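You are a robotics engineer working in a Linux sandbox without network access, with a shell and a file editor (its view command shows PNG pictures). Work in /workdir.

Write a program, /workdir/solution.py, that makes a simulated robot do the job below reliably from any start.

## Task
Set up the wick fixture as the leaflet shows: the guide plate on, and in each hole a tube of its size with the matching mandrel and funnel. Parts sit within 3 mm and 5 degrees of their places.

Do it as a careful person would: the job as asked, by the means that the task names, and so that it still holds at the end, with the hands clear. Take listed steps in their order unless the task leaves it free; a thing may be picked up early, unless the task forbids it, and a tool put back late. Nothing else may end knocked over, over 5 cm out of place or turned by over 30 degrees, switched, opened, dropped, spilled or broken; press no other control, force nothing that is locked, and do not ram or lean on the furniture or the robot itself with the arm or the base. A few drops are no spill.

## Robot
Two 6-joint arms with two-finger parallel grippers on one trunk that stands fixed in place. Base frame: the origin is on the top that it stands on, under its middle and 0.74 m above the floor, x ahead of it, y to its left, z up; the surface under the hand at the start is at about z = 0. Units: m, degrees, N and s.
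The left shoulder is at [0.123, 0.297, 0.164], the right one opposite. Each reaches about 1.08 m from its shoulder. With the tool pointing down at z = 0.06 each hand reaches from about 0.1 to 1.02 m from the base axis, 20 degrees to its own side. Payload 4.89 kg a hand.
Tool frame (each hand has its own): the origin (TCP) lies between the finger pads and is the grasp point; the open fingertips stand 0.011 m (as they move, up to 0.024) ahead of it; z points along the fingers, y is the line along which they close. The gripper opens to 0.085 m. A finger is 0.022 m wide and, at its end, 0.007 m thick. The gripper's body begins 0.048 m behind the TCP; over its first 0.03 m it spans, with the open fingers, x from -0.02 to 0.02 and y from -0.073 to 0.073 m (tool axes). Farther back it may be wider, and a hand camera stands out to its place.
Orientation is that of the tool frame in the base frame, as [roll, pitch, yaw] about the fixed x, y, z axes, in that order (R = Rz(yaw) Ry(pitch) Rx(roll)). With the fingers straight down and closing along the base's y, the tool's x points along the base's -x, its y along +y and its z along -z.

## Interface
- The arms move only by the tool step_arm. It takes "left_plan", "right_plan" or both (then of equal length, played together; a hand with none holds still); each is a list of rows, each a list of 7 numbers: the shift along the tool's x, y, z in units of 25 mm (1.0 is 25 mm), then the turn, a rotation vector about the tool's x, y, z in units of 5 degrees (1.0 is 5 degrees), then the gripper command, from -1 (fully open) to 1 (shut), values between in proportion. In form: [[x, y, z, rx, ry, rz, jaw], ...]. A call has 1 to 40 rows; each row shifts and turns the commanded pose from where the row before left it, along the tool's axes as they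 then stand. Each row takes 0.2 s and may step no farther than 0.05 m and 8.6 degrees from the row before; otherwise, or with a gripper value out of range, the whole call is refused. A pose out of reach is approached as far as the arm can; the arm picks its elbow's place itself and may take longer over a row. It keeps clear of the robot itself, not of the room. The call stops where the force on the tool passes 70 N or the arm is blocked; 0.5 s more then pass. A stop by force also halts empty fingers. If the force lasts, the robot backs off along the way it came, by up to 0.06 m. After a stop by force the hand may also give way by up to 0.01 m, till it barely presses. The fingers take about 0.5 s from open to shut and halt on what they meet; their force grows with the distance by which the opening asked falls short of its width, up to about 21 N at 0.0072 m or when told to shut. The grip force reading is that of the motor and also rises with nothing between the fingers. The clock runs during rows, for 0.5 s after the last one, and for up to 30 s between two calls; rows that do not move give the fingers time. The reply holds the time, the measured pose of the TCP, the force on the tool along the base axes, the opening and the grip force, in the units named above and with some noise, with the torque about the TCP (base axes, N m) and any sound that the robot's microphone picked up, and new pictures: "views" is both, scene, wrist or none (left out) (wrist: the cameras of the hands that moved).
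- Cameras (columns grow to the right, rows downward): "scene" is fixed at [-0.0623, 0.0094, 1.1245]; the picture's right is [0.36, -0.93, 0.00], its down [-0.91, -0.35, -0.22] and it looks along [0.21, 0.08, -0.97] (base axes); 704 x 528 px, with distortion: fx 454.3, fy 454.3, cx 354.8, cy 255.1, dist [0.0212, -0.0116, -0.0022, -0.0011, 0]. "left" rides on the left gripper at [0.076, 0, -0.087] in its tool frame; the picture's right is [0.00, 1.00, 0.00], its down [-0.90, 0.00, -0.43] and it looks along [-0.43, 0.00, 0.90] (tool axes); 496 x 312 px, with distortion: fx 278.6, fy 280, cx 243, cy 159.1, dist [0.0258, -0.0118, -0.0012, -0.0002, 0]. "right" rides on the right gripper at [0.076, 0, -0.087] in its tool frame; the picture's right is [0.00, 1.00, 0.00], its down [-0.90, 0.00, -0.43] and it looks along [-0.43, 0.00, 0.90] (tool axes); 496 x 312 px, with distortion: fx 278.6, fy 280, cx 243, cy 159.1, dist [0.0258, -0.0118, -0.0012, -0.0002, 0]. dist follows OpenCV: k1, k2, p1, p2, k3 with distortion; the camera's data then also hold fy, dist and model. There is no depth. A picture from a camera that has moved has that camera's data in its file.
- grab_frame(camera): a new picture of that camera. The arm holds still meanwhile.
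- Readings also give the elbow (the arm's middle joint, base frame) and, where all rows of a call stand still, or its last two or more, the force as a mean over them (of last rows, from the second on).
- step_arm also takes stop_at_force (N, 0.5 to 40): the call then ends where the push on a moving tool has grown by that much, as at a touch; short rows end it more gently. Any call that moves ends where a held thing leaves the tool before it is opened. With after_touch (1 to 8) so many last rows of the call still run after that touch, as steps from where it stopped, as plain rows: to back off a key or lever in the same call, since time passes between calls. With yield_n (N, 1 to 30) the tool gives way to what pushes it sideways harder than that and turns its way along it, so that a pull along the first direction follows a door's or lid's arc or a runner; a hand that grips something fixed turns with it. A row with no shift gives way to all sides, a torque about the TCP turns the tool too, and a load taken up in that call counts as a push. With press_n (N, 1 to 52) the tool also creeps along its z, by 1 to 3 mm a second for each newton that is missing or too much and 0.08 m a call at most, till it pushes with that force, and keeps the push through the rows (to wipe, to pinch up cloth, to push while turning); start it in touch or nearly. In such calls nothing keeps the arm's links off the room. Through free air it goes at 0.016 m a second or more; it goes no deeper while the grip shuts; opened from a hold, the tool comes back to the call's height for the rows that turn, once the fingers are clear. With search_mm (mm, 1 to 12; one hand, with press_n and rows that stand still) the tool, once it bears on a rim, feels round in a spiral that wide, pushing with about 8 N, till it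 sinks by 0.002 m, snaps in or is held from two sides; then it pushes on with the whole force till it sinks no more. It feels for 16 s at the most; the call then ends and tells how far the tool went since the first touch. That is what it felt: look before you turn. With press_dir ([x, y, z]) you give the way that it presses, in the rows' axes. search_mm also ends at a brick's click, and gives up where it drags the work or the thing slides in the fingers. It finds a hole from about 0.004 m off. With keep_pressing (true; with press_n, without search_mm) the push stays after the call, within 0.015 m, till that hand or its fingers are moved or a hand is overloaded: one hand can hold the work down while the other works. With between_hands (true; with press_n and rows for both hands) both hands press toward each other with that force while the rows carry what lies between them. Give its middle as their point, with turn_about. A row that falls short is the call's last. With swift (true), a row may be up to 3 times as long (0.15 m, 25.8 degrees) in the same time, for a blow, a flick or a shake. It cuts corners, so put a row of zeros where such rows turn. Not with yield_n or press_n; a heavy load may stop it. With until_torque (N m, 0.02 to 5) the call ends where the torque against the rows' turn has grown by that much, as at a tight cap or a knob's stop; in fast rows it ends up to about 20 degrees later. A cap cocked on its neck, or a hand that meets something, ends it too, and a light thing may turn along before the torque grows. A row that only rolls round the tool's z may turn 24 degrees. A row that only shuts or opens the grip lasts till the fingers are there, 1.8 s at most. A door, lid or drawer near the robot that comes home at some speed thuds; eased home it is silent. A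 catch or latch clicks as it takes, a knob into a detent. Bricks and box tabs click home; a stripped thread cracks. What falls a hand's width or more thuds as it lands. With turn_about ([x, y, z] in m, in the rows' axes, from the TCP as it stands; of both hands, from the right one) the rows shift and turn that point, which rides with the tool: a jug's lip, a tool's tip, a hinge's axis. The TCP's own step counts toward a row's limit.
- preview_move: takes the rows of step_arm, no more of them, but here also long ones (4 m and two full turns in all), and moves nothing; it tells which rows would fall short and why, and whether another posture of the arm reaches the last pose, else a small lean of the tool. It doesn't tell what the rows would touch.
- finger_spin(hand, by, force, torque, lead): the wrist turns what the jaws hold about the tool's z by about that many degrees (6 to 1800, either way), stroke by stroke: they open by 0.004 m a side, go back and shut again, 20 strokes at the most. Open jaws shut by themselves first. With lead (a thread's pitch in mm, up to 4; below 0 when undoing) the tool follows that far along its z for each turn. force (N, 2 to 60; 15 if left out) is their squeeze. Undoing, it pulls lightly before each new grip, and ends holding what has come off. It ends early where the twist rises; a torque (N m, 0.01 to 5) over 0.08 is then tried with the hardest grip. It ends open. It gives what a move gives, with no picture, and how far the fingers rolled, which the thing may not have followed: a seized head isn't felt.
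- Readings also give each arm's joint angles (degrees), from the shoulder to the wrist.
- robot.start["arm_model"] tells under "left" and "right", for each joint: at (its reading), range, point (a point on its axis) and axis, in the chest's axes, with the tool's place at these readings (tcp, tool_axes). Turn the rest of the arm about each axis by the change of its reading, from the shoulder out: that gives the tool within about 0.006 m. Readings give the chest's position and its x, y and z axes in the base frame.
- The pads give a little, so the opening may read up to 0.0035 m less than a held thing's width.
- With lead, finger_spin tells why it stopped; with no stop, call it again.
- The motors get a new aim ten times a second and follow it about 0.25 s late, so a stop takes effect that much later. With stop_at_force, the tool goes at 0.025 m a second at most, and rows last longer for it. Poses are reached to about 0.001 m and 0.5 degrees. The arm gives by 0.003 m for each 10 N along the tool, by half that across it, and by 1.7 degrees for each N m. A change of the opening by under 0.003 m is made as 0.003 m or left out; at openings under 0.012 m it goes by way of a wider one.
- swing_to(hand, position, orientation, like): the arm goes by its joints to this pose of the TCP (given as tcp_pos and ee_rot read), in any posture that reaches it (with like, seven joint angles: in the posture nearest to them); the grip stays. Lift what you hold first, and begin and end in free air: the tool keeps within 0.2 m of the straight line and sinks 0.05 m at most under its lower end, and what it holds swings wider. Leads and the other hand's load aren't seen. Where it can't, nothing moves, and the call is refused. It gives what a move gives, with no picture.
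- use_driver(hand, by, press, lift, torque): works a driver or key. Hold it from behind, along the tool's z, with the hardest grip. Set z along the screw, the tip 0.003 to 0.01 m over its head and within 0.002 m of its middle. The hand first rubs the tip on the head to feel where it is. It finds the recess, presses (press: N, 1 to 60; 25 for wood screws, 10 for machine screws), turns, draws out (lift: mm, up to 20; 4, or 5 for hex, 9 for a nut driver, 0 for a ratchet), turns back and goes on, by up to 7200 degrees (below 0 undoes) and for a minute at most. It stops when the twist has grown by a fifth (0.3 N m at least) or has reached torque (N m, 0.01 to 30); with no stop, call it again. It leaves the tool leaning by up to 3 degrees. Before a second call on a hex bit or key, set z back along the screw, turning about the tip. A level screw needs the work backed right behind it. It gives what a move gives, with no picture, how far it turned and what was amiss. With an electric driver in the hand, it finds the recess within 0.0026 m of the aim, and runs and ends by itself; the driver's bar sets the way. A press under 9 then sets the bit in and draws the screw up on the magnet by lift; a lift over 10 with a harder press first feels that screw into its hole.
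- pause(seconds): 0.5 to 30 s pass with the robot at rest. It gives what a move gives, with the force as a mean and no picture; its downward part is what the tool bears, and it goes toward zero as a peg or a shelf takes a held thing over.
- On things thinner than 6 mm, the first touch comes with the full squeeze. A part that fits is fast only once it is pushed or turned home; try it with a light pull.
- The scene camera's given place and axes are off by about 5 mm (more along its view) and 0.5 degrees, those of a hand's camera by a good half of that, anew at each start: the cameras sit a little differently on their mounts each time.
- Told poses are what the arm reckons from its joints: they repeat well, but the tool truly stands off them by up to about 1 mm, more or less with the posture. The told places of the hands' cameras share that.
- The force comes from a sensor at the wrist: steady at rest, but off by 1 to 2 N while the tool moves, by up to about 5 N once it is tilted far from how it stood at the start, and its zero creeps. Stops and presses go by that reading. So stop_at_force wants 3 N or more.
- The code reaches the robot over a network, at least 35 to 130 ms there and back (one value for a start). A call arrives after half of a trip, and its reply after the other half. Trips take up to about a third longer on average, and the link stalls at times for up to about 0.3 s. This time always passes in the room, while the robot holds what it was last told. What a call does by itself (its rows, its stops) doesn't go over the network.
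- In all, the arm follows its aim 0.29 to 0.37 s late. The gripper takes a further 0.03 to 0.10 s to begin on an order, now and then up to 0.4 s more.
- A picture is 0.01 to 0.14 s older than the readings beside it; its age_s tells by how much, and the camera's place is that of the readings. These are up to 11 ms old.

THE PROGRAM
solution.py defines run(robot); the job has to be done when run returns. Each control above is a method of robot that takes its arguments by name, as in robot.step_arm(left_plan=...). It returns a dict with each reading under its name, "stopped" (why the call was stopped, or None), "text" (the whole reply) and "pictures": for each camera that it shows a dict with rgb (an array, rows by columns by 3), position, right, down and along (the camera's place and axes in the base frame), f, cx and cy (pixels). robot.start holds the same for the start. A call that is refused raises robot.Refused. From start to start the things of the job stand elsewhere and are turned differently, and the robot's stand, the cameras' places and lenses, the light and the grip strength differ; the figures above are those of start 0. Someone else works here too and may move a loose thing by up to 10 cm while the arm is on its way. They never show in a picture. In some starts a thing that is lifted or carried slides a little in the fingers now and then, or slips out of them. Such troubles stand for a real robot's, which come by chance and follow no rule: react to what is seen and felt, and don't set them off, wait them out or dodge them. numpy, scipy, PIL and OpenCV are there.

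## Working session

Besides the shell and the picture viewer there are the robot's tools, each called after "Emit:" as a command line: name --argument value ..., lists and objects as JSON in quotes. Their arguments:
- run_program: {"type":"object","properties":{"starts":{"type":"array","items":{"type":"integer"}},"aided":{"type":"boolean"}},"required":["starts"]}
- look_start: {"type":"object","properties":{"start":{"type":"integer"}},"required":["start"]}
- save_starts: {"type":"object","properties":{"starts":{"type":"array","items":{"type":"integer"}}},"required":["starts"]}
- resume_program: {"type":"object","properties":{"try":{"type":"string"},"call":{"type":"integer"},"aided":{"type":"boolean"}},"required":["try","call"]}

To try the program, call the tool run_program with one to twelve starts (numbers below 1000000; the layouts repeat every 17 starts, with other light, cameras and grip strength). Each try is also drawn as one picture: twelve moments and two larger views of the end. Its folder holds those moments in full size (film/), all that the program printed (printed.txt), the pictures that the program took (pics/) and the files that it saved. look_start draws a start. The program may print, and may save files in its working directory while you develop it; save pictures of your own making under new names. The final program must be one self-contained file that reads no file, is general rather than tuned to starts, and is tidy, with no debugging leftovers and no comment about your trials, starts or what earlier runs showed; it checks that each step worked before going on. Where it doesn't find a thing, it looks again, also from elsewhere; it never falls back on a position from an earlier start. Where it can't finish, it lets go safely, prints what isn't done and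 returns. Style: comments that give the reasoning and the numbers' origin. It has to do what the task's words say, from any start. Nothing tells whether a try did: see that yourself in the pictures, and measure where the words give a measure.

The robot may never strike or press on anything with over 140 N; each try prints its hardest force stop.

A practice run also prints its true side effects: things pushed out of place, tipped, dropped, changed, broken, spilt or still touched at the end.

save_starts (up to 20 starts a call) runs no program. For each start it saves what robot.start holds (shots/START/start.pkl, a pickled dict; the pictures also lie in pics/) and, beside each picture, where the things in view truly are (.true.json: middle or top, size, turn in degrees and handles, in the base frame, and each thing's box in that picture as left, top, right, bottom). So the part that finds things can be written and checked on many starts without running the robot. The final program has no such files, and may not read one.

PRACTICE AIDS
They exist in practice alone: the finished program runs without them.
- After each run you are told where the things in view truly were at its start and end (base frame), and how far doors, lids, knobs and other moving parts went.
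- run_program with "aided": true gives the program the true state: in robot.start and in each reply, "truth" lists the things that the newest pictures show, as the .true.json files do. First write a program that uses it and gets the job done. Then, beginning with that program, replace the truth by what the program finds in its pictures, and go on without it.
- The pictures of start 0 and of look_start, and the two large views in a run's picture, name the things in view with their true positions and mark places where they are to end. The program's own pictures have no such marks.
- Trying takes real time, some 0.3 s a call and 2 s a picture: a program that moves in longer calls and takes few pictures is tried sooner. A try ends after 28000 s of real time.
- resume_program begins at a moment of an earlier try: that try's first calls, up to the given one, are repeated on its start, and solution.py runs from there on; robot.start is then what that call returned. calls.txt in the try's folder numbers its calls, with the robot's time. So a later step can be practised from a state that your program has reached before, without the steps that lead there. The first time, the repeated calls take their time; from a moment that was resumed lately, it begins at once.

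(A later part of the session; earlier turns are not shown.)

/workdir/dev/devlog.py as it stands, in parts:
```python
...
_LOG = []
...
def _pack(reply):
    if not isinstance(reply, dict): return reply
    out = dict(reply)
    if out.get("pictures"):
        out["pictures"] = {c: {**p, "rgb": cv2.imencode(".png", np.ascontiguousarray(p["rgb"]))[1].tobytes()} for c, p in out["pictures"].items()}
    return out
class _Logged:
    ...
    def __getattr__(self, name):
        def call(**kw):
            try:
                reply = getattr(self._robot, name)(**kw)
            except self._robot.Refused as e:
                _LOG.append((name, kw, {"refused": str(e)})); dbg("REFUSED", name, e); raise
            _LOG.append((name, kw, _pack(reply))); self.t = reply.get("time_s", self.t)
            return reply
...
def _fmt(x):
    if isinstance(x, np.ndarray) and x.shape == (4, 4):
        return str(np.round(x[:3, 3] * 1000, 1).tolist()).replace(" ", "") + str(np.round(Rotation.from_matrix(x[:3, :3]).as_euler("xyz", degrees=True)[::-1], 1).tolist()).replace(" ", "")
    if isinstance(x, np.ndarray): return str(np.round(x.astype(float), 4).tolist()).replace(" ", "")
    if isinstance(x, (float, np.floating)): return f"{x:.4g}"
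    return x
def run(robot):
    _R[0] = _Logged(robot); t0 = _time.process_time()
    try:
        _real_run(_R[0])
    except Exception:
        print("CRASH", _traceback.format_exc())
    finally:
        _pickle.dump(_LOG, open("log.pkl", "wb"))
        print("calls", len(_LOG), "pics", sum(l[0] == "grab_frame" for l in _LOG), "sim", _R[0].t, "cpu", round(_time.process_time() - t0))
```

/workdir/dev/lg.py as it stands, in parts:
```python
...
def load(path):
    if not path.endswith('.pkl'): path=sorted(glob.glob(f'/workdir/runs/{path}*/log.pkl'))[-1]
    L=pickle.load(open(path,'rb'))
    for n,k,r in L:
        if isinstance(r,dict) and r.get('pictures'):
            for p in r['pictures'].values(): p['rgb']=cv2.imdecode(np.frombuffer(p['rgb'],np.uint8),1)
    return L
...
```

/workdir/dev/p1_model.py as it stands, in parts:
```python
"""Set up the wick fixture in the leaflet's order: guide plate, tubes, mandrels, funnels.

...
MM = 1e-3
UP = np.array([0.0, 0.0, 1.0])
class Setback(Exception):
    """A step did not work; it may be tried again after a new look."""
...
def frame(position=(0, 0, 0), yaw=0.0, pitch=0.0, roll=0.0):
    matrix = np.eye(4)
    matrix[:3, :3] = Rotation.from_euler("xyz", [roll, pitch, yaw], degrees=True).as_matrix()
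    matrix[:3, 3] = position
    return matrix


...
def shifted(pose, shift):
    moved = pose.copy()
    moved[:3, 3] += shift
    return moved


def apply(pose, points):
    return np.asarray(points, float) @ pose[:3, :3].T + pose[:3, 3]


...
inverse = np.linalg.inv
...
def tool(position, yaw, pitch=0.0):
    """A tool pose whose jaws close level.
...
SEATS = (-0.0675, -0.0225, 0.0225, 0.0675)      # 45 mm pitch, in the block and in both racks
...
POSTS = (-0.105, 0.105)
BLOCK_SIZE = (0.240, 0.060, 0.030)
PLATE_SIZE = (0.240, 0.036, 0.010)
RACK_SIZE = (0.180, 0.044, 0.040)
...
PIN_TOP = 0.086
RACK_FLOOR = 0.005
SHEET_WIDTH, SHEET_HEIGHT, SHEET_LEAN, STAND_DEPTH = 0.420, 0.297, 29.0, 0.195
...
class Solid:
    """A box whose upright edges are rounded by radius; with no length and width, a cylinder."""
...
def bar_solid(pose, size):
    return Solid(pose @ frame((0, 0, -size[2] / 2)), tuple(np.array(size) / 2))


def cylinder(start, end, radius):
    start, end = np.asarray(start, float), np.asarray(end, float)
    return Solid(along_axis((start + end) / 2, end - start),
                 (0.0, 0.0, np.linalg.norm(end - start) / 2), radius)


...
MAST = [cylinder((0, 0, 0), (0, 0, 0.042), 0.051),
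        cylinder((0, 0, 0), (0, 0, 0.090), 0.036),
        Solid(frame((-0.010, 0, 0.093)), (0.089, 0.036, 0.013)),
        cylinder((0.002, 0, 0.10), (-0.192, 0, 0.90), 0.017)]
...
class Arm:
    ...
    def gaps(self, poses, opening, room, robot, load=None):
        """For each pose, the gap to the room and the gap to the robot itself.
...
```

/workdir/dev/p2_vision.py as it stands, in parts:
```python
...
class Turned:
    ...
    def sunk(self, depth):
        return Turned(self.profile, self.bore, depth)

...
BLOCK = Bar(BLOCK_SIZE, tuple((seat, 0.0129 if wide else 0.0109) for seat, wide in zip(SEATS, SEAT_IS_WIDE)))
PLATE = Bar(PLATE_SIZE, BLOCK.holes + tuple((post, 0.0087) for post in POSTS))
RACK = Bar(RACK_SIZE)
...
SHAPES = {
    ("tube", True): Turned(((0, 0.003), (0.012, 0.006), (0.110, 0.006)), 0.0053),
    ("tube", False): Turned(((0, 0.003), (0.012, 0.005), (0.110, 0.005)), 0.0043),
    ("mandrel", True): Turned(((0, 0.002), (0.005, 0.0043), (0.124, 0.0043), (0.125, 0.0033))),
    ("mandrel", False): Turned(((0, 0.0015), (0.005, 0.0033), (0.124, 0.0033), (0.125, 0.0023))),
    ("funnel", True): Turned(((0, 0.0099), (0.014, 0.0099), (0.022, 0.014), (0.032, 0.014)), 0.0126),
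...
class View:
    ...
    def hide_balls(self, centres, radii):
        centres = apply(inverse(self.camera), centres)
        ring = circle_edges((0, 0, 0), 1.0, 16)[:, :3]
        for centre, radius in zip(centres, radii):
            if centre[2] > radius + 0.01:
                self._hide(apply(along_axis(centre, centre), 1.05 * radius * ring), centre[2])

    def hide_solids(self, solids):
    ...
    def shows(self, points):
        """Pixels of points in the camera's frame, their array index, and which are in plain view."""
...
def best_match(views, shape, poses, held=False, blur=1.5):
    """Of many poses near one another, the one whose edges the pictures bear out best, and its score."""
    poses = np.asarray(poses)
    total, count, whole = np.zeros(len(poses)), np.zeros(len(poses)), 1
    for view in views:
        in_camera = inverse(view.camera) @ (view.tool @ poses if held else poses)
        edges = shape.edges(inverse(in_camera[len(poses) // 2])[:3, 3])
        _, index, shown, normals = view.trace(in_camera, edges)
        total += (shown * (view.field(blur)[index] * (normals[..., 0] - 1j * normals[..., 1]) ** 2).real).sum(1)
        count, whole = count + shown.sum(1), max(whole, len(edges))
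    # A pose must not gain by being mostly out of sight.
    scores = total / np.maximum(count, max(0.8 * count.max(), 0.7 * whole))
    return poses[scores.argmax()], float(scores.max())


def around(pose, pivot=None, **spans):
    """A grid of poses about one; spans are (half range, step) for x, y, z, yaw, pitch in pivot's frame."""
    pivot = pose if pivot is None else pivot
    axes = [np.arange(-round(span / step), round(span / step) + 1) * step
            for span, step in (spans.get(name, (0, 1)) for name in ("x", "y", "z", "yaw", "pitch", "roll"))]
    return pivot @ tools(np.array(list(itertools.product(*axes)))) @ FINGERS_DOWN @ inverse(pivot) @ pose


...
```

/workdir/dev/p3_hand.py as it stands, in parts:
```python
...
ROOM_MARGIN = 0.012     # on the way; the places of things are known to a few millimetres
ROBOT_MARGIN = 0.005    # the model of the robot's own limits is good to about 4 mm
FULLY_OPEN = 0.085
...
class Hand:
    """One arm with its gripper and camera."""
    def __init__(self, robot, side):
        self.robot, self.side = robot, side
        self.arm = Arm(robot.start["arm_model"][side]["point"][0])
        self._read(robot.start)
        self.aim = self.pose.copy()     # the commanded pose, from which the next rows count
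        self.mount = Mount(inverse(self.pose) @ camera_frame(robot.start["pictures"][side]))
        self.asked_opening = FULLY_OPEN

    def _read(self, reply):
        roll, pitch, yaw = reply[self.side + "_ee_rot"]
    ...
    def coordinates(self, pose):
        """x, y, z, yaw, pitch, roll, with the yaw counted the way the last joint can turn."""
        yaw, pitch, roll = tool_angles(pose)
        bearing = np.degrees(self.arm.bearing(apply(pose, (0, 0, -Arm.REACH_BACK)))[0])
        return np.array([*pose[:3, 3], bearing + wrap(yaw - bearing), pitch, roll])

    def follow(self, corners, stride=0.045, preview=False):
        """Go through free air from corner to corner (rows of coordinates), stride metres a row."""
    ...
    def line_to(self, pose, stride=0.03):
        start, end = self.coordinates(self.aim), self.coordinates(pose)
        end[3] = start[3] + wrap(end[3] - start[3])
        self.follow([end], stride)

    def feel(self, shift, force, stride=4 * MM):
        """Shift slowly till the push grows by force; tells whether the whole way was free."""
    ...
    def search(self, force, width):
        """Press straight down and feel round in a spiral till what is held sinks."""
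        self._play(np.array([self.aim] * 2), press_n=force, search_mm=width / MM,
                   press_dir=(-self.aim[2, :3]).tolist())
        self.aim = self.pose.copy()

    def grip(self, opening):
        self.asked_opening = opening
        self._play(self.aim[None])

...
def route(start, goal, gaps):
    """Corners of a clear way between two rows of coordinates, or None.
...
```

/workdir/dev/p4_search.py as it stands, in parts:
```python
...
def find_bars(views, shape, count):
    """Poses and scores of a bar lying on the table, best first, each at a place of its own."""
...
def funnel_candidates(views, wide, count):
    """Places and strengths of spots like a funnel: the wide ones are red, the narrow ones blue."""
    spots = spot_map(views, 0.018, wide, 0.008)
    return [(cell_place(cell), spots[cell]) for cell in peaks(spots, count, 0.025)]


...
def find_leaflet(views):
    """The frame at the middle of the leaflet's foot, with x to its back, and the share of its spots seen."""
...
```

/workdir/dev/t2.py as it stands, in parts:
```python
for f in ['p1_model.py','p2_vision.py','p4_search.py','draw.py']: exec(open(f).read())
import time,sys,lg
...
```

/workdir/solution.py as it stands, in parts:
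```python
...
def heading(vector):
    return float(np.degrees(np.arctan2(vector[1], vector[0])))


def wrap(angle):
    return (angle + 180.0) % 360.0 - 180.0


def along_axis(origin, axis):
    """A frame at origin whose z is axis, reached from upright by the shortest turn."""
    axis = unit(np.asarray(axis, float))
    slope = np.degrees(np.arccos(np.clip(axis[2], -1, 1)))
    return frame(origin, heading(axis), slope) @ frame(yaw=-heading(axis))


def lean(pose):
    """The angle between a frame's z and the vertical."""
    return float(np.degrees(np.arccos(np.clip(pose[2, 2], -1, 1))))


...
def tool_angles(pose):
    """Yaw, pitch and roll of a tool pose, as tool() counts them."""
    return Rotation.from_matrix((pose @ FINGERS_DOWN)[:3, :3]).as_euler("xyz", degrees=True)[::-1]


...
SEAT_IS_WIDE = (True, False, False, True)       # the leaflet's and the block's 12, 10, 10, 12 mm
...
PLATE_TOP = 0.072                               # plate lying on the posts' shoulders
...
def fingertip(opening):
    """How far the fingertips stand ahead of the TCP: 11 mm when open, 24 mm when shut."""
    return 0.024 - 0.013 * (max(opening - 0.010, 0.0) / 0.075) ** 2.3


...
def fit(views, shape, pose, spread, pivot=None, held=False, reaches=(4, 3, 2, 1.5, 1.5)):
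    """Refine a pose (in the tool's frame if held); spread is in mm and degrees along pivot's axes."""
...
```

```bash
cd /workdir/dev; cat > p5_place.py <<'E'


# ---------------------------------------------------------------- what is known of the table

@dataclass(eq=False)
class Part:
    kind: str
    wide: bool
    pose: np.ndarray
    seat: int = None        # which of SEATS it has been put in; the plate counts as in seat 0

    @property
    def shape(self):
        return PLATE if self.kind == "plate" else SHAPES[self.kind, self.wide]

    def __str__(self):
        return "guide plate" if self.kind == "plate" else ("wide " if self.wide else "narrow ") + self.kind

    def solid(self):
        if self.kind == "plate":
            return bar_solid(self.pose, PLATE_SIZE)
        return cylinder(*apply(self.pose, [(0, 0, 0), (0, 0, self.shape.length)]), self.shape.radius)

    def balls(self, pose):
        """Rows of x, y, z, radius that fill the part at this pose."""
        if self.kind == "plate":
            centres = list(itertools.product(np.linspace(-0.115, 0.115, 20), (-0.012, 0, 0.012), [-0.005]))
            radii = np.full(len(centres), 0.0065)
        else:
            radius, length = self.shape.radius, self.shape.length
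            heights = np.linspace(radius, length - radius, int(length / radius))
            centres, radii = heights[:, None] * UP, np.full(len(heights), 1.1 * radius)
        return np.column_stack([apply(pose, centres), radii])


def leaflet_solids(leaflet):
    """The sheet in strips, each as thick as the stand behind it, and the stand's foot."""
    strip = SHEET_HEIGHT / 6
    sheet = [Solid(leaflet @ frame(pitch=SHEET_LEAN) @ frame((0.025, 0, (row + 0.5) * strip + 2 * MM)),
                   (0.027, SHEET_WIDTH / 2, strip / 2)) for row in range(6)]
    return sheet + [Solid(leaflet @ frame((0.6 * STAND_DEPTH, 0, 0.04)), (0.4 * STAND_DEPTH, SHEET_WIDTH / 2, 0.04))]


PARKED = (0.35, 0.62, 0.36, 0, 0)
# Where the left hand takes its survey pictures (x, y, z, yaw, pitch); the right one mirrors it.
# All are above the leaflet.  The second round sees what the arms and the leaflet hide in the first.
ROUNDS = (((0.38, 0.52, 0.36, 0, 35), (0.50, 0.45, 0.36, 0, 20), (0.44, 0.12, 0.36, 0, 10), (0.32, 0.14, 0.36, 0, 35)),
          ((0.22, 0.72, 0.36, 0, 35), (0.52, 0.66, 0.36, -30, 15), (0.58, 0.30, 0.36, 0, 15),
           (0.30, 0.28, 0.34, -70, 10), (0.20, 0.14, 0.33, -20, 30), (0.34, -0.04, 0.33, 0, 30)))


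class Workplace:
    """The two hands, and the things that they have to find and keep clear of."""

    def __init__(self, robot):
        self.hands = [Hand(robot, side) for side in ("left", "right")]
        self.leaflet = self.block = None
        self.racks, self.parts = [], []

    def room(self, without=()):
        """Everything on the table as solids; what has not been found yet may be anywhere."""
        if self.leaflet is None:
            return [Solid(frame((0.75, 0, 0)), (0.50, 1.0, 0.27)), Solid(frame(), (1.0, 1.0, 0.135))]
        # The table ends some 0.16 m behind the stand's middle; things as tall as the leaflet stand beyond.
        solids = leaflet_solids(self.leaflet) + [Solid(shifted(frame(self.leaflet[:3, 3]), (0.78, 0, 0)), (0.50, 1.5, 0.27))]
        if not self.parts:
            return solids + [Solid(frame(), (1.0, 1.0, 0.135))]
        solids += [bar_solid(self.block, BLOCK_SIZE)] + [bar_solid(rack, RACK_SIZE) for rack in self.racks]
        solids += [cylinder(*apply(self.block, [(post, 0, 0), (post, 0, PIN_TOP - BLOCK_SIZE[2])]), 0.006) for post in POSTS]
        return solids + [part.solid() for part in self.parts if part not in without]

    def other(self, hand):
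        return self.hands[1 - self.hands.index(hand)]

    def station(self, hand, station):
        x, y, z, yaw, pitch = station
        return tool((x, y * hand.arm.inward, z), yaw * hand.arm.inward, pitch)

    def gap(self, hand, poses, opening, without=(), load=None):
        """For each pose, the least gap to anything while the other arm is parked."""
        other = self.other(hand)
        robot = MAST + other.arm.solids(self.station(other, PARKED), FULLY_OPEN)
        room_gap, robot_gap = hand.arm.gaps(np.asarray(poses), opening, self.room(without), robot, load)
        return np.minimum(room_gap, robot_gap)

    def go(self, hand, pose, without=(), load=None):
        """Bring a hand to a pose by a clear way."""
        other = self.other(hand)
        room, robot = self.room(without), MAST + other.arm.solids(other.pose, other.opening)
        way = route(hand.coordinates(hand.aim), hand.coordinates(pose),
                    lambda poses: hand.arm.gaps(poses, hand.opening, room, robot, load))
        if way is None:
            raise Setback(f"the {hand.side} arm finds no clear way")
        hand.follow(way, preview=True)

    def park(self, hand):
        pose = self.station(hand, PARKED)
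        if np.linalg.norm((hand.aim - pose)[:3]) > 0.02:
            self.go(hand, pose)

    def call(self, hand):
        """Give the table to this hand."""
        self.park(self.other(hand))

    def look(self, hand, without=()):
        """A picture in which whatever stands in front of other things is marked, save these parts."""
        view, other = hand.look(), self.other(hand)
        # Of its own arm, a camera can see the links from the base to the forearm.
        view.hide_solids(MAST + hand.arm.solids(hand.pose, hand.opening)[:5] + other.arm.solids(other.pose, other.opening))
        if self.leaflet is not None:
            view.hide_solids(leaflet_solids(self.leaflet))
        for part in self.parts:
            if part not in without and part.kind != "plate":
                balls = part.balls(part.pose)
                view.hide_balls(balls[:, :3], balls[:, 3])
        return view

    def look_round(self, hand, stations, without=()):
        self.call(hand)
        views = []
        for station in stations:
            self.go(hand, self.station(hand, station))
            views.append(self.look(hand, without))
        return views

    def survey(self):
        """Find everything, and learn how both cameras sit."""
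        for hand in self.hands:
            if hand.aim[2, 3] < PARKED[2]:
                hand.line_to(shifted(hand.aim, (PARKED[2] - hand.aim[2, 3]) * UP))
        # The hand that is farther out on its own side parks first.
        hands = sorted(self.hands, key=lambda hand: hand.aim[1, 3] * hand.arm.inward)
        views = []
        for stations in ROUNDS:
            for hand in hands:
                views += self.look_round(hand, stations)
            try:
                if self.block is None:
                    self.find_fixture(views, hands[::-1])
                return self.find_parts(views)
            except Setback as setback:
                dbg("survey setback", setback)  #D
                failure = setback
        raise failure

    def find_fixture(self, views, hands):
        leaflet, share = find_leaflet(views)
        dbg("leaflet", leaflet, share)  #D
        if share < 0.25:
            raise Setback("the leaflet was not found")
        self.leaflet = leaflet
        for view in views:
            view.hide_solids(leaflet_solids(leaflet))
        block, score = find_bars(views, BLOCK, 6)[0]
        dbg("block", block, score)  #D
        if score < 0.4:
            raise Setback("the fixture was not found")
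        for hand in hands:
            hand.block = self.calibrate(hand, block)
        self.block = hands[0].block

    def calibrate(self, hand, block):
        """Turning and tilting the hand over the block tells the camera's own error from the block's place."""
        self.call(hand)
        side = hand.arm.inward
        poses = np.array([tool(block[:3, 3], side * yaw, pitch) @ frame((0, 0, -ahead)) for yaw, pitch, ahead
                          in ((0, 35, 0.19), (50, 0, 0.15), (0, -20, 0.20), (-40, 0, 0.26), (-110, 0, 0.15), (-40, 0, 0.14))])
        views = []
        for pose in poses[self.gap(hand, poses, FULLY_OPEN) > ROBOT_MARGIN]:
            self.go(hand, pose)
            views.append(self.look(hand))
        if len(views) < 3:
            raise Setback(f"the {hand.side} hand cannot look at the fixture")
        block, _ = best_match(views, BLOCK, around(block, x=(0.008, 0.002), y=(0.008, 0.002), yaw=(2, 1)), blur=3)
        block, support = calibrate(views, block)
        dbg("calibrated", hand.side, len(views), block, support, hand.mount.fix)  #D
        if support < 0.6:
            raise Setback("the fixture does not look as it should")
        return block

    def find_parts(self, views):
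        racks = [pose for pose, _ in find_bars(views, RACK, 24)[:6]]
        parts, full_racks = [], []
        for kind in ("tube", "mandrel"):
            fillings = [[self.rod_in(views, kind, rack @ frame((seat, 0, RACK_FLOOR - RACK_SIZE[2]))) for seat in SEATS]
                        for rack in racks]
            scores = [np.mean([score for _, score in filling]) for filling in fillings]
            best = int(np.argmax(scores))
            dbg(kind, "rack", racks[best], np.array(scores), [(str(p), round(s, 2)) for p, s in fillings[best]])  #D
            if scores[best] < 0.25:
                raise Setback(f"the {kind}s were not found")
            full_racks.append(racks.pop(best))
            parts += [part for part, _ in fillings[best]]
        for view in views:
            view.hide_solids([bar_solid(self.block, BLOCK_SIZE)] + [bar_solid(rack, RACK_SIZE) for rack in full_racks])
        plates = find_bars(views, PLATE, 16)
        dbg("plate", plates[0][0], [round(s, 2) for _, s in plates[:3]])  #D
        if plates[0][1] < 0.45:
            raise Setback("the guide plate was not found")
        parts.append(Part("plate", True, plates[0][0]))
        for wide in (True, False):
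            for place, strength in funnel_candidates(views, wide, 2):
                dbg("funnel", wide, place, strength)  #D
                if strength < 0.15:
                    raise Setback("a funnel was not found")
                parts.append(Part("funnel", wide, frame((*place, 0))))
        self.racks, self.parts = full_racks, parts

    @staticmethod
    def rod_in(views, kind, hole):
        """The rod of this kind that best explains what stands in a rack's hole, and its score."""
        poses = around(hole, x=(0.003, 0.001), y=(0.003, 0.001))
        matches = [(wide, *best_match(views, SHAPES[kind, wide].sunk(RACK_SIZE[2]), poses, blur=1.0)) for wide in (True, False)]
        wide, pose, score = max(matches, key=lambda match: match[2])
        return Part(kind, wide, pose), score
E
cat > t4.py <<'E'
exec(open('t2.py').read().split("if __name__")[0]); exec(open('p3_hand.py').read()); exec(open('p5_place.py').read())
exec(open('devlog.py').read().split("def _fmt")[1].split("def run")[0].join(["def _fmt",""]))
def dbg(*a): print('   ',*[_fmt(x) for x in a])
for n in eval(sys.argv[1]):
    L=lg.load(f'009_start{n}'); V=views(L); W=Workplace.__new__(Workplace); W.leaflet,_=find_leaflet(V)
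    for v in V: v.hide_solids(leaflet_solids(W.leaflet))
    W.block=find_bars(V,BLOCK,6)[0][0]; print(n); t0=time.time()
    try: W.find_parts(V)
    except Setback as e: print(e)
print(time.time()-t0)
E
python t4.py "range(17,29)" | grep -v funnel | sed 's/narrow /n/g; s/wide /w/g; s/mandrel/M/g; s/tube/T/g'
```

```text
17
    T rack [398.0,449.0,40.0][90.0,-0.0,0.0] [0.7893,0.5033,-0.0548,0.0375,0.0012,0.0503] [('nT', 0.73), ('nT', 0.88), ('nT', 0.83), ('nT', 0.71)]
    M rack [399.0,-111.9,40.0][90.0,-0.0,0.0] [0.5821,-0.0387,0.033,0.0009,0.0314] [('nM', 0.6), ('nM', 0.55), ('wM', 0.61), ('wM', 0.57)]
    plate [357.0,167.0,10.0][89.0,-0.0,0.0] [0.84, 0.75, 0.31]
18
    T rack [397.0,254.0,40.0][89.0,-0.0,0.0] [0.7647,0.4568,0.0888,0.0311,0.1033,0.0217] [('nT', 0.57), ('nT', 0.78), ('nT', 0.88), ('nT', 0.82)]
    M rack [397.0,-316.0,40.0][90.0,-0.0,0.0] [0.564,0.0778,0.0067,0.0781,0.0326] [('nM', 0.46), ('nM', 0.53), ('wM', 0.64), ('wM', 0.63)]
    plate [354.0,-37.0,10.0][90.0,-0.0,0.0] [0.81, 0.67, 0.3]
19
    T rack [299.0,295.9,40.0][90.0,-0.0,0.0] [0.6979,-0.0057,0.493,0.0331,0.0004,0.0117] [('nT', 0.58), ('nT', 0.78), ('nT', 0.8), ('nT', 0.63)]
    M rack [303.0,-262.0,40.0][91.0,-0.0,0.0] [0.0003,0.553,0.0296,0.0007,0.011] [('wM', 0.45), ('nM', 0.51), ('wM', 0.6), ('wM', 0.65)]
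    plate [258.0,16.0,10.0][90.0,-0.0,0.0] [0.8, 0.54, 0.42]
20
    T rack [347.1,197.9,40.0][90.0,-0.0,0.0] [0.7778,0.4914,0.0701,0.0,0.005,0.0472] [('nT', 0.67), ('nT', 0.86), ('nT', 0.85), ('nT', 0.74)]
    M rack [350.0,-358.0,40.0][90.0,-0.0,0.0] [0.5569,0.0569,0.0,0.0062,0.0371] [('nM', 0.42), ('nM', 0.51), ('wM', 0.64), ('wM', 0.65)]
    plate [307.0,-82.0,10.0][90.0,-0.0,0.0] [0.86, 0.56, 0.34]
21
    T rack [347.1,346.1,40.0][90.0,-0.0,0.0] [0.5246,0.7156,0.0515,0.0541,-0.0359,0.0026] [('nT', 0.59), ('nT', 0.81), ('nT', 0.81), ('nT', 0.65)]
    M rack [349.0,-214.0,40.0][90.0,-0.0,0.0] [0.5993,0.0335,0.0713,-0.0261,0.0033] [('nM', 0.48), ('wM', 0.49), ('wM', 0.73), ('wM', 0.7)]
    plate [307.0,64.0,10.0][90.0,-0.0,0.0] [0.82, 0.68, 0.38]
22
    T rack [397.0,200.0,40.0][89.0,-0.0,0.0] [0.7558,0.5049,0.0523,0.0867,0.042,0.0038] [('nT', 0.62), ('wT', 0.79), ('wT', 0.8), ('nT', 0.81)]
    M rack [396.9,-363.0,40.0][90.0,-0.0,0.0] [0.5562,0.024,0.0886,0.0225,0.0031] [('nM', 0.38), ('nM', 0.52), ('wM', 0.66), ('wM', 0.66)]
    plate [354.0,-76.0,10.0][90.0,-0.0,0.0] [0.85, 0.63, 0.44]
23
    T rack [349.0,248.0,40.0][90.0,-0.0,0.0] [0.8271,0.5393,0.0074,0.1592,0.0523,0.0159] [('nT', 0.75), ('nT', 0.86), ('nT', 0.87), ('nT', 0.82)]
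    M rack [348.0,-310.0,40.0][90.0,-0.0,0.0] [0.5991,0.0052,0.1306,0.0416,0.0264] [('nM', 0.56), ('nM', 0.55), ('nM', 0.63), ('wM', 0.65)]
    plate [274.0,-34.0,10.0][90.0,-0.0,0.0] [0.91, 0.7, 0.45]
24
    T rack [402.0,301.0,40.0][91.0,-0.0,0.0] [0.0263,0.5917,0.4734,0.2704,0.0992,0.0457] [('nT', 0.42), ('nT', 0.68), ('nT', 0.71), ('nT', 0.55)]
    M rack [399.9,-261.0,40.0][90.0,-0.0,0.0] [0.0082,0.5824,0.2254,0.0812,0.0234] [('nM', 0.51), ('nM', 0.52), ('wM', 0.67), ('wM', 0.63)]
    plate [360.1,20.9,10.0][89.0,-0.0,0.0] [0.72, 0.51, 0.44]
25
    T rack [400.0,248.0,40.0][89.0,-0.0,0.0] [0.7449,0.4422,0.0227,0.0015,0.0716,0.0561] [('nT', 0.56), ('nT', 0.76), ('nT', 0.87), ('nT', 0.79)]
    M rack [392.0,-312.9,40.0][90.0,-0.0,0.0] [0.5459,0.0152,0.0011,0.098,0.0633] [('nM', 0.47), ('nM', 0.51), ('wM', 0.61), ('wM', 0.6)]
    plate [353.0,-34.0,10.0][89.0,-0.0,0.0] [0.7, 0.59, 0.35]
26
    T rack [249.9,303.0,40.0][89.0,-0.0,0.0] [0.6679,0.4347,0.1431,0.0264,0.0656,-0.0097] [('nT', 0.59), ('nT', 0.79), ('nT', 0.79), ('nT', 0.49)]
    M rack [250.0,-259.0,40.0][91.0,-0.0,0.0] [0.5162,0.11,0.0328,0.0611,-0.0092] [('nM', 0.37), ('nM', 0.48), ('wM', 0.61), ('wM', 0.6)]
    plate [208.2,17.0,10.0][90.0,-0.0,0.0] [0.79, 0.56, 0.47]
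27
    T rack [400.0,397.0,40.0][90.0,-0.0,0.0] [0.8513,0.4464,0.1134,0.0203,0.1078,0.1433] [('nT', 0.86), ('nT', 0.93), ('nT', 0.89), ('nT', 0.73)]
    M rack [398.0,-159.9,40.0][90.0,-0.0,0.0] [0.5481,0.0864,-0.0052,0.0669,0.0958] [('nM', 0.5), ('nM', 0.51), ('nM', 0.63), ('wM', 0.55)]
    plate [332.1,563.9,10.0][3.0,-0.0,0.0] [0.86, 0.81, 0.45]
28
    T rack [349.0,350.0,40.0][90.0,-0.0,0.0] [0.5228,0.0501,0.5388,0.1084,0.0123,0.0118] [('nT', 0.43), ('nT', 0.62), ('nT', 0.59), ('nT', 0.52)]
    M rack [350.0,-211.0,40.0][91.0,-0.0,0.0] [0.6253,0.0222,0.079,0.0116,0.003] [('nM', 0.55), ('wM', 0.54), ('wM', 0.72), ('wM', 0.69)]
    plate [309.0,67.0,10.0][90.0,-0.0,0.0] [0.82, 0.63, 0.39]
5.0717504024505615
```

```bash
cd /workdir/dev; python - <<'E'
s=open('p2_vision.py').read()
s=s.replace('''    total, count, whole = np.zeros(len(poses)), np.zeros(len(poses)), 1
''','''    total, count, in_sight = np.zeros((3, len(poses)))
''').replace('''        count, whole = count + shown.sum(1), max(whole, len(edges))
    # A pose must not gain by being mostly out of sight.
    scores = total / np.maximum(count, max(0.8 * count.max(), 0.7 * whole))''','''        count, in_sight = count + shown.sum(1), np.maximum(in_sight, shown.mean(1))
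    # A pose must not gain by being mostly out of sight.
    scores = total / np.maximum(count, 1) * np.minimum(in_sight / 0.7, 1)''')
open('p2_vision.py','w').write(s)
s=open('p5_place.py').read()
a=s.index("    def find_parts(")
s=s[:a]+'''    def find_parts(self, views):
        # Long straight edges abound, so a rack is known by the rods that stand in it.
        stem = SHAPES["tube", False].sunk(RACK_SIZE[2])
        racks = [(np.mean([best_match(views, stem, around(hole, x=(0.003, 0.001), y=(0.003, 0.001)), blur=1.0)[1]
                           for hole in rack_holes(rack)]), rack) for rack, _ in find_bars(views, RACK, 24)[:6]]
        racks = sorted(racks, key=lambda pair: -pair[0])
        dbg("racks", np.array([r[0] for r in racks]), *[r[1] for r in racks[:2]], [copper(views, r[1]) for r in racks[:2]])  #D
        if len(racks) < 2 or racks[1][0] < 0.3:
            raise Setback("the racks were not found")
        racks = sorted((rack for _, rack in racks[:2]), key=lambda rack: -copper(views, rack))
        # A rod's size is told later, from close by; till then it counts as wide.
        parts = [Part(kind, True, hole) for kind, rack in zip(("tube", "mandrel"), racks) for hole in rack_holes(rack)]
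        for view in views:
            view.hide_solids([bar_solid(self.block, BLOCK_SIZE)] + [bar_solid(rack, RACK_SIZE) for rack in racks])
        plates = find_bars(views, PLATE, 16)
        dbg("plate", plates[0][0], [round(s, 2) for _, s in plates[:3]])  #D
        if plates[0][1] < 0.45:
            raise Setback("the guide plate was not found")
        parts.append(Part("plate", True, plates[0][0]))
        for wide in (True, False):
            for place, strength in funnel_candidates(views, wide, 2):
                dbg("funnel", wide, place, strength)  #D
                if strength < 0.15:
                    raise Setback("a funnel was not found")
                parts.append(Part("funnel", wide, frame((*place, 0))))
        self.racks, self.parts = racks, parts
'''
s=s.replace('''PARKED = (''','''def rack_holes(rack):
    return [rack @ frame((seat, 0, RACK_FLOOR - RACK_SIZE[2])) for seat in SEATS]


def copper(views, rack):
    """How much redder than blue the rods in a rack look."""
    points = np.vstack([apply(hole, np.linspace(0.05, 0.10, 12)[:, None] * UP) for hole in rack_holes(rack)])
    colours = []
    for view in views:
        _, index, shown = view.shows(apply(inverse(view.camera), points))
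        colours.append(view.image[index][shown])
    red, green, blue = np.vstack(colours).T
    return float(np.mean((red - blue) / (red + green + blue + 40)))


PARKED = (''')
open('p5_place.py','w').write(s)
E
python t4.py "range(17,29)" | grep -v funnel | cut -c1-200
```

```text
17
    racks [0.7893,0.5033,0.0489,0.0359,0.0008,-0.0569] [398.0,449.0,40.0][90.0,-0.0,0.0] [399.0,-111.9,40.0][90.0,-0.0,0.0] [0.2665815055370331, 0.08702327311038971]
    plate [227.9,440.5,10.0][104.0,-0.0,-0.0] [0.75, 0.45, 0.31]
18
    racks [0.7647,0.4568,0.1057,0.0819,0.0271,0.0217] [397.0,254.0,40.0][89.0,-0.0,0.0] [397.0,-316.0,40.0][90.0,-0.0,0.0] [0.2950015366077423, 0.036241453140974045]
    plate [169.0,251.0,10.0][132.0,-0.0,0.0] [0.67, 0.52, 0.3]
19
    racks [0.6979,0.493,0.0342,0.0108,0.0099,0.0004] [299.0,295.9,40.0][90.0,-0.0,0.0] [303.0,-262.0,40.0][91.0,-0.0,0.0] [0.23795796930789948, 0.010094483382999897]
    plate [85.0,182.0,10.0][77.0,-0.0,0.0] [0.54, 0.46, 0.37]
20
    racks [0.7778,0.4914,0.0657,0.0353,0.0033,0.0] [347.1,197.9,40.0][90.0,-0.0,0.0] [350.0,-358.0,40.0][90.0,-0.0,0.0] [0.27588340640068054, 0.07144400477409363]
    plate [49.0,215.0,10.0][63.0,-0.0,0.0] [0.56, 0.43, 0.34]
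21
    racks [0.7156,0.5246,0.0512,0.0328,-0.0014,-0.0359] [347.1,346.1,40.0][90.0,-0.0,0.0] [349.0,-214.0,40.0][90.0,-0.0,0.0] [0.2480963170528412, 0.03434621915221214]
    plate [205.3,315.0,10.0][97.0,-0.0,0.0] [0.68, 0.5, 0.35]
22
    racks [0.7539,0.5049,0.055,0.0424,0.0355,0.0037] [397.0,200.0,40.0][89.0,-0.0,0.0] [396.9,-363.0,40.0][90.0,-0.0,0.0] [0.25845128297805786, 0.030673617497086525]
    plate [487.7,276.9,10.0][67.0,-0.0,0.0] [0.63, 0.52, 0.37]
23
    racks [0.8271,0.5393,0.1555,0.033,0.0138,0.0106] [349.0,248.0,40.0][90.0,-0.0,0.0] [348.0,-310.0,40.0][90.0,-0.0,0.0] [0.2803358733654022, 0.05742959678173065]
    plate [183.7,96.0,10.0][83.0,-0.0,0.0] [0.7, 0.49, 0.39]
24
    racks [0.5917,0.4734,0.2487,0.0926,0.0414,0.0044] [402.0,301.0,40.0][91.0,-0.0,0.0] [399.9,-261.0,40.0][90.0,-0.0,0.0] [0.2802528142929077, 0.08751586824655533]
    plate [143.9,223.5,10.0][165.0,0.0,0.0] [0.51, 0.49, 0.34]
25
    racks [0.7449,0.4422,0.0716,0.0508,0.0197,-0.0012] [400.0,248.0,40.0][89.0,-0.0,0.0] [392.0,-312.9,40.0][90.0,-0.0,0.0] [0.23882219195365906, 0.029684733599424362]
    plate [142.0,160.0,10.0][91.0,-0.0,0.0] [0.59, 0.5, 0.35]
26
    racks [0.6679,0.4347,0.0715,0.0537,0.0167,-0.0118] [249.9,303.0,40.0][89.0,-0.0,0.0] [250.0,-259.0,40.0][91.0,-0.0,0.0] [0.27367162704467773, 0.03134751692414284]
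    plate [204.0,22.9,10.0][90.0,-0.0,0.0] [0.51, 0.47, 0.38]
27
    racks [0.8513,0.4464,0.1409,0.1063,0.0935,0.0139] [400.0,397.0,40.0][90.0,-0.0,0.0] [398.0,-159.9,40.0][90.0,-0.0,0.0] [0.26862725615501404, 0.017892122268676758]
    plate [332.1,563.9,10.0][3.0,-0.0,0.0] [0.86, 0.46, 0.37]
28
    racks [0.5388,0.5228,0.1062,0.0309,0.0112,0.0067] [349.0,350.0,40.0][90.0,-0.0,0.0] [350.0,-211.0,40.0][91.0,-0.0,0.0] [0.24415001273155212, 0.026834987103939056]
    plate [109.0,218.0,10.0][155.0,0.0,-0.0] [0.63, 0.46, 0.35]
4.048435926437378
```

```bash
cd /workdir/dev; python - <<'E'
s=open('p5_place.py').read()
s=s.replace('''        plates = find_bars(views, PLATE, 16)
        dbg("plate", plates[0][0], [round(s, 2) for _, s in plates[:3]])  #D
        if plates[0][1] < 0.45:
            raise Setback("the guide plate was not found")
''','''        plates = [match for match in find_bars(views, PLATE, 16) if np.linalg.norm((match[0] - self.block)[:2, 3]) > 0.04]
        dbg("plate", plates[0][0], [round(s, 2) for _, s in plates[:3]])  #D
        if plates[0][1] < 0.45:
            raise Setback("the guide plate was not found")
''')
open('p5_place.py','w').write(s)
s=open('p3_hand.py').read()
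s=s.replace('''        self.asked_opening = FULLY_OPEN
''','''        self.asked_opening = FULLY_OPEN
        self.block = None               # where this arm finds the fixture; each arm errs in its own way
''')
open('p3_hand.py','w').write(s)
E
cat > p6_job.py <<'E'


# ------------------------------------------------------------------------------------ the job

@dataclass
class Kind:
    """How a kind of part is held and where it ends."""
    grip_depth: float       # how far below its top the fingertips go
    seated: float           # height of its origin in the finished fixture
    entry: float            # height of its origin when it just touches what it goes into or onto
    tolerance: float        # anything that it can catch on is much higher above its seat than this
    push: float             # N that end a careful descent; the reading wanders by 2 N


KINDS = {"plate": Kind(0.0075, PLATE_TOP, PIN_TOP + PLATE_SIZE[2], 0.0025, 6.0),
         "tube": Kind(0.027, 0.008, PLATE_TOP, 0.004, 5.0),
         "mandrel": Kind(0.022, 0.0205, 0.118, 0.004, 4.0),
         "funnel": Kind(0.015, 0.108, 0.1455, 0.004, 4.0)}
HOVER = 0.010           # gap at which the hand stops for a last look
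PLAY = 0.009            # gap between each open finger and the part
TIGHT = 0.003           # least gap to other things at a grasp


def width_of(part):
    return PLATE_SIZE[1] if part.kind == "plate" else 2 * part.shape.radius


def grasps(part):
    """Tool poses that take a part as it stands, with what speaks against each."""
    kind = KINDS[part.kind]
    if part.kind == "plate":
        tops = [(apply(part.pose, (along, 0, 0)), 200 * abs(along)) for along in (0, -0.02, 0.02)]
        yaws = heading(part.pose[:2, 0]) + np.array([0, 180])
    else:
        tops, yaws = [(apply(part.pose, part.shape.length * UP), 0)], np.arange(-180, 180, 15)
    poses, costs = [], []
    for (top, cost), yaw, pitch in itertools.product(tops, yaws, (0, 15, -15, 30, -25, 45, 55)):
        # The middle of the pads' last 22 mm goes over the part, their lowest corner to the grip depth.
        corner = 0.011 * (np.cos(np.radians(pitch)) + abs(np.sin(np.radians(pitch))))
        poses.append(tool(top + (corner - kind.grip_depth) * UP, yaw, pitch)
                     @ frame((0, 0, 0.011 - fingertip(width_of(part)))))
        costs.append(cost + 0.1 * abs(pitch) + 0.01 * abs(wrap(yaw)))
    return np.array(poses), np.array(costs)


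def raised(poses, height):
    poses = np.array(poses)
    poses[..., 2, 3] += height
    return poses


def tightness(gaps):
    """The cost of a gap: none from the usual margin up, and no way at all under the least."""
    return np.where(gaps < TIGHT, np.inf, np.maximum(ROOM_MARGIN - gaps, 0) / MM)


class Job(Workplace):
    """Takes the parts to the fixture, one by one."""

    def in_seat(self, kind, seat=0):
        return next((part for part in self.parts if part.kind == kind and part.seat == seat), None)

    def free_seat(self, part):
        if part.kind == "plate":
            return 0
        return next((seat for seat, wide in enumerate(SEAT_IS_WIDE)
                     if wide == part.wide and not self.in_seat(part.kind, seat)), None)

    def goal(self, block, part, seat):
        along = 0 if part.kind == "plate" else SEATS[seat]
        return block @ frame((along, 0, KINDS[part.kind].seated - BLOCK_SIZE[2]))

    def column(self, hand, poses, rise, opening, without):
        """The least gap while the hand comes straight down to each pose."""
        return np.min([self.gap(hand, raised(poses, height), opening, without) for height in (0, rise / 2, rise)], axis=0)

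    # -- choosing how to hold a part

    def setting(self, hand, part, held, goal, rise):
        """The best tool pose that has a held part at its goal, and its cost; round parts may be turned at will."""
        turns = (0, 180) if part.kind == "plate" else range(0, 360, 15)
        poses = np.array([goal @ frame(yaw=turn) for turn in turns]) @ inverse(held)
        costs = tightness(self.column(hand, poses, rise, width_of(part) + 2 * PLAY, [part]))
        costs += 0.01 * np.abs([wrap(tool_angles(pose)[0]) for pose in poses])
        return poses[costs.argmin()], costs.min()

    def plan(self, part, hands):
        """The hand and the grasp that best serve both ends of the trip."""
        kind, seat = KINDS[part.kind], self.free_seat(part)
        goal = self.goal(self.block, part, seat or 0)
        poses, costs = grasps(part)
        options = []
        for hand in hands:
            total = costs + tightness(self.column(hand, poses, kind.grip_depth + HOVER, width_of(part) + 2 * PLAY, [part]))
            # Other things being equal, each hand keeps to its own side.
            total += 2 * (part.pose[1, 3] * hand.arm.inward < 0)
            options += [(cost, hand, pose) for cost, pose in zip(total, poses)]
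        best = np.inf, None, None
        for cost, hand, pose in sorted(options, key=lambda option: option[0])[:40]:
            if cost < best[0]:
                cost += self.setting(hand, part, inverse(pose) @ part.pose, goal, kind.entry - kind.seated + HOVER)[1]
                best = min(best, (cost, hand, pose), key=lambda option: option[0])
        if best[1] is None:
            raise Setback(f"no hand can take the {part} where it is")
        dbg("plan", part, best[1].side, best[0], best[2][:3, 3], tool_angles(best[2]))  #D
        return best[1:]

    # -- seeing where a part is

    def locate(self, views, part):
        """Fit a part that stands about where it was last seen; tells how well the pictures bear it out."""
        if part.kind == "plate":
            pose, _ = best_match(views, PLATE, around(part.pose, x=(0.008, 0.001), y=(0.008, 0.001), yaw=(2, 1)), blur=2)
            part.pose, support = fit(views, PLATE, pose, (3, 3, 0.1, 0.05, 0.05, 2))
        elif part.kind == "funnel":
            pose, _ = best_match(views, part.shape, around(part.pose, x=(0.012, 0.001), y=(0.012, 0.001)))
            part.pose, support = fit(views, part.shape, pose, (3, 3, 0.1, 0.05, 0.05, 0.05))
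        else:
            mouth = frame(apply(part.pose, (0, 0, RACK_SIZE[2] - RACK_FLOOR)))
            poses = around(part.pose, mouth, x=(0.004, 0.001), y=(0.004, 0.001), pitch=(1, 1), roll=(1, 1))
            fits = []
            for wide in (True, False):
                shape = SHAPES[part.kind, wide].sunk(RACK_SIZE[2])
                pose, _ = fit(views, shape, best_match(views, shape, poses)[0], (1.5, 1.5, 0.1, 1, 1, 0.05), mouth)
                fits.append((best_match(views, shape, [pose], blur=0.8)[1], _, wide, pose))
            dbg("   sizes", [(round(a, 2), round(b, 2)) for a, b, *_ in fits])  #D
            _, support, part.wide, part.pose = max(fits, key=lambda result: result[0])
        dbg("  located", part, part.pose, support, truth_of(part))  #D
        return support

    def in_hand(self, hand, view, part, held):
        """Where a part now sits in the fingers: it can slide and swing between the pads, but not across them."""
        pads = frame((0, 0, fingertip(hand.opening) - 0.011))
        before = held  #D
        held, _ = best_match([view], part.shape, around(held, pads, x=(0.008, 0.002), z=(0.014, 0.002), pitch=(12, 2)), True, 2.5)
        held, score = best_match([view], part.shape, around(held, pads, x=(0.002, 0.0005), z=(0.002, 0.0005), pitch=(2, 0.5)), True)
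        held, support = fit([view], part.shape, held, (1, 0.7, 1, 0.5, 1, 0.5), pads, True, (3, 2, 1.5, 1.5))
        dbg("  in hand", inverse(pads) @ held @ inverse(before) @ pads, score, support, "opening", hand.opening, view.tool @ held, truth_of(part))  #D
        if support < 0.3:
            raise Setback(f"the {part} is not seen in the fingers")
        return held

    def sight_seat(self, hand, view, part, seat):
        """The part's goal as this picture shows it, from the thing that it goes into or onto."""
        if part.kind == "plate":
            pose, support = fit([view], BLOCK, hand.block, (1, 1, 0.1, 0.05, 0.05, 0.3))
            goal = self.goal(pose, part, seat)
        elif part.kind == "tube":
            pose, support = fit([view], PLATE, self.in_seat("plate").pose, (1, 1, 0.1, 0.05, 0.05, 0.3))
            goal = self.goal(hand.block, part, seat)
            goal[:2, 3] = apply(pose, (SEATS[seat], 0, 0))[:2]
        else:
            tube = self.in_seat("tube", seat)
            shape, goal = tube.shape.sunk(PLATE_TOP - KINDS["tube"].seated), self.goal(hand.block, part, seat)
            pose, _ = best_match([view], shape, around(self.goal(hand.block, tube, seat), x=(0.002, 0.0005), y=(0.002, 0.0005)))
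            pose, support = fit([view], shape, pose, (1, 1, 0.1, 0.3, 0.3, 0.05), pose @ frame((0, 0, shape.length)), reaches=(2, 1.5, 1.5))
            goal[:2, 3] = apply(pose, shape.length * UP)[:2]
        dbg("  seat", goal, support, (goal - self.goal(hand.block, part, seat))[:2, 3] * 1000)  #D
        if support < 0.3:
            raise Setback(f"the place for the {part} does not look as it should")
        return goal

    # -- moving a part

    def pick(self, part):
        """Take a part and lift it free; returns the hand and the part's pose in it."""
        kind = KINDS[part.kind]
        hand, grasp = self.plan(part, self.hands)
        self.call(hand)
        hand.grip(width_of(part) + 2 * PLAY + 0.012)
        stands = np.array([raised(grasp, kind.grip_depth) @ frame((0, 0, -0.06)), raised(grasp, kind.grip_depth + 0.06)])
        self.go(hand, stands[int(self.gap(hand, stands[:1], hand.opening)[0] < ROOM_MARGIN)])
        views = [self.look(hand, [part])]
        if self.locate(views, part) < 0.4:
            raise Setback(f"the {part} is not where it was")
        _, grasp = self.plan(part, [hand])
        hand.grip(width_of(part) + 2 * PLAY)
        self.go(hand, raised(grasp, kind.grip_depth + HOVER))
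        views.append(self.look(hand, [part]))
        before = part.pose
        if self.locate(views[1:], part) < 0.4 or np.linalg.norm((part.pose - before)[:3, 3]) > 4 * MM:
            raise Setback(f"the {part} has moved")
        self.locate(views, part)
        poses, _ = grasps(part)
        grasp = poses[np.linalg.norm((poses - grasp)[:, :3], axis=(1, 2)).argmin()]
        hand.line_to(raised(grasp, kind.grip_depth + HOVER))
        if not hand.feel(-(kind.grip_depth + HOVER) * UP, 4.0):
            raise Setback(f"the fingers met something at the {part}")
        hand.grip(0.0)
        dbg("gripped", hand.opening, hand.force, (hand.pose - grasp)[:3, 3] * 1000)  #D
        if abs(hand.opening - width_of(part)) > 0.004:
            raise Setback(f"the fingers missed the {part}")
        held = inverse(hand.pose) @ part.pose
        hand.line_to(raised(hand.aim, 0.02 + (part.kind in ("tube", "mandrel")) * 0.03), 0.015)
        return hand, self.in_hand(hand, self.look(hand, [part]), part, held)

    def put(self, hand, part, held):
        kind, seat = KINDS[part.kind], self.free_seat(part)
        rise = kind.entry - kind.seated + HOVER
        goal = self.goal(hand.block, part, seat)
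        pose, _ = self.setting(hand, part, held, goal, rise)
        self.go(hand, raised(pose, rise), [part], part.balls(held))
        for _ in range(4):
            view = self.look(hand, [part, self.in_seat("tube", seat)])
            held = self.in_hand(hand, view, part, held)
            balls = part.balls(view.tool @ held)
            view.hide_balls(balls[:, :3], balls[:, 3])
            goal = self.sight_seat(hand, view, part, seat)
            now = view.tool @ held
            if part.kind == "plate":
                goal = goal @ frame(yaw=180 * (goal[:3, 0] @ now[:3, 0] < 0))
            else:
                goal = along_axis(goal[:3, 3], UP) @ inverse(along_axis((0, 0, 0), now[:3, 2])) @ shifted(now, -now[:3, 3])
            error = inverse(now) @ raised(goal, rise)
            dbg("  error", error)  #D
            hand.line_to(raised(goal, rise) @ inverse(held))
            if np.linalg.norm(error[:3, 3]) < 2 * MM and lean(error) < 1.5:
                break
        bottom = (goal @ inverse(held))[2, 3]
        for attempt in range(6):
            free = hand.feel((bottom - hand.pose[2, 3] - 3 * MM) * UP, kind.push)
            dbg("  feel", free, (hand.pose[2, 3] - bottom) * 1000, hand.force, hand.opening)  #D
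            if hand.pose[2, 3] - bottom < kind.tolerance:
                break
            if hand.force[2] > 1.5 or attempt % 2:
                hand.search(kind.push + 1, 3 * MM)
                dbg("  search", (hand.pose[2, 3] - bottom) * 1000, (hand.pose @ held - goal)[:2, 3] * 1000, hand.force, hand.opening)  #D
        else:
            raise Setback(f"the {part} does not go home")
        hand.grip(width_of(part) + 2 * PLAY)
        hand.line_to(raised(hand.aim, kind.grip_depth + 0.04), 0.02)
        part.pose, part.seat = goal, seat
        view = self.look(hand, [part])
        shape = PLATE if part.kind == "plate" else part.shape.sunk(0 if part.kind == "funnel" else kind.entry - kind.seated)
        pose, _ = best_match([view], shape, around(goal, x=(0.001, 0.0005), y=(0.001, 0.0005), z=(0.014, 0.001)))
        pose, support = fit([view], shape, pose, (0.7, 0.7, 3, 0.5, 0.5, 0.5), reaches=(2, 1.5, 1.5))
        dbg("check", part, inverse(goal) @ pose, support, truth_of(part))  #D
        if part.kind == "plate":
            part.pose = self.goal(hand.block, part, 0)


def run(robot):
    job = Job(robot)
    job.survey()
    for kind in KINDS:
        for part in [part for part in job.parts if part.kind == kind]:
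            job.put(*[(hand, part, held) for hand, held in [job.pick(part)]][0])
    for hand in job.hands:
        job.park(hand)
E
python - <<'E'
s=open('/workdir/dev/devlog.py').read()
s=s.replace('''def run(robot):''','''def truth_of(part, pose=None):
    """nearest true thing of that kind in the newest reply that has any (aided runs only)"""
    for _, _, r in _LOG[::-1]:
        if r.get("truth") is not None:
            T = [t for t in r["truth"] if (" " + part.kind) in t["name"]]
            if not T: return "T-"
            last = [r for _, _, r in _LOG if "left_tcp_pos" in r][-1]
            c = apply(part.pose if pose is None else pose, (0, 0, -0.005 if part.kind == "plate" else part.shape.length / 2))
            t = min(T, key=lambda t: np.linalg.norm(t["centre"] - c))
            return f"T[{t['name'].split()[0]} {np.round((c - t['centre']) * 1000, 1).tolist()} tilt {t['tilt']} yaw {t['yaw']}]".replace(", ", ",")
    return ""
def run(robot):''')
s=s.replace('print("CRASH", _traceback.format_exc())','dbg(_traceback.format_exc()); print("CRASH", _traceback.format_exc().splitlines()[-1])')
s=s.replace('''_LOG.append((name, kw, _pack(reply))); self.t''','''if reply.get("stopped") and not kw.get("stop_at_force"): dbg("STOPPED", reply["stopped"])
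            _LOG.append((name, kw, _pack(reply))); self.t''')
open('/workdir/dev/devlog.py','w').write(s)
s=open('/workdir/dev/p6_job.py').read()
s=s.replace('"opening", hand.opening, view.tool @ held, truth_of(part))','"opening", hand.opening, truth_of(part, view.tool @ held))')
open('/workdir/dev/p6_job.py','w').write(s)
E
cat > build.sh <<'E'
#!/bin/bash
# build.sh dev | final
cd /workdir/dev
if [ "$1" = final ]; then cat p[0-9]_*.py | grep -v '#D$' > ../solution.py; else cat p[0-9]_*.py devlog.py > ../solution.py; fi
python -m py_compile ../solution.py && wc -l ../solution.py; rm -rf ../__pycache__
E
chmod +x build.sh; ./build.sh dev
```

```text
1352 ../solution.py
```

Emit:
run_program --starts '[18]' --aided true

```text
start 18: the program ran to its end; ended at 3 s after 2 calls; force stops 0; side effects: none; picture: runs/010_start18/film.png
truly, at the start (base frame, m): guide plate middle [0.172, 0.247, 0.005], turned 133.0 degrees; wide copper tube middle [0.4, 0.273, 0.06], turned -90.0 degrees; thick mandrel middle [0.4, -0.242, 0.068], turned -90.0 degrees; wide funnel middle [0.256, 0.042, 0.016], turned 47.0 degrees; narrow copper tube middle [0.4, 0.317, 0.06], turned -90.0 degrees; thin mandrel middle [0.4, -0.334, 0.068], turned -90.0 degrees; narrow funnel middle [0.204, -0.263, 0.016], turned -136.0 degrees; narrow copper tube middle [0.4, 0.182, 0.06], turned -90.0 degrees; thin mandrel middle [0.401, -0.378, 0.068], turned -90.0 degrees; narrow funnel middle [0.321, -0.408, 0.016], turned 20.0 degrees; wide copper tube middle [0.4, 0.228, 0.06], turned -90.0 degrees; thick mandrel middle [0.4, -0.287, 0.068], turned -90.0 degrees; wide funnel middle [0.579, -0.28, 0.016], turned -96.0 degrees; wick leaflet middle [0.573, 0.029,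 0.133], turned -86.0 degrees
truly, at the end (base frame, m): guide plate middle [0.172, 0.247, 0.005], turned 133.0 degrees; wide copper tube middle [0.4, 0.273, 0.06], turned -90.0 degrees; thick mandrel middle [0.4, -0.242, 0.068], turned -90.0 degrees; wide funnel middle [0.256, 0.042, 0.016], turned 47.0 degrees; narrow copper tube middle [0.4, 0.317, 0.06], turned -90.0 degrees; thin mandrel middle [0.4, -0.334, 0.068], turned -90.0 degrees; narrow funnel middle [0.204, -0.263, 0.016], turned -136.0 degrees; narrow copper tube middle [0.4, 0.182, 0.06], turned -90.0 degrees; thin mandrel middle [0.401, -0.378, 0.068], turned -90.0 degrees; narrow funnel middle [0.321, -0.408, 0.016], turned 20.0 degrees; wide copper tube middle [0.4, 0.228, 0.06], turned -90.0 degrees; thick mandrel middle [0.4, -0.287, 0.068], turned -90.0 degrees; wide funnel middle [0.579, -0.28, 0.016], turned -96.0 degrees; wick leaflet middle [0.573, 0.029, 0.133], turned -86.0 degrees
CRASH <run_path>.Setback: the right arm finds no clear way
calls 3 pics 0 sim 2.5 cpu 1
```

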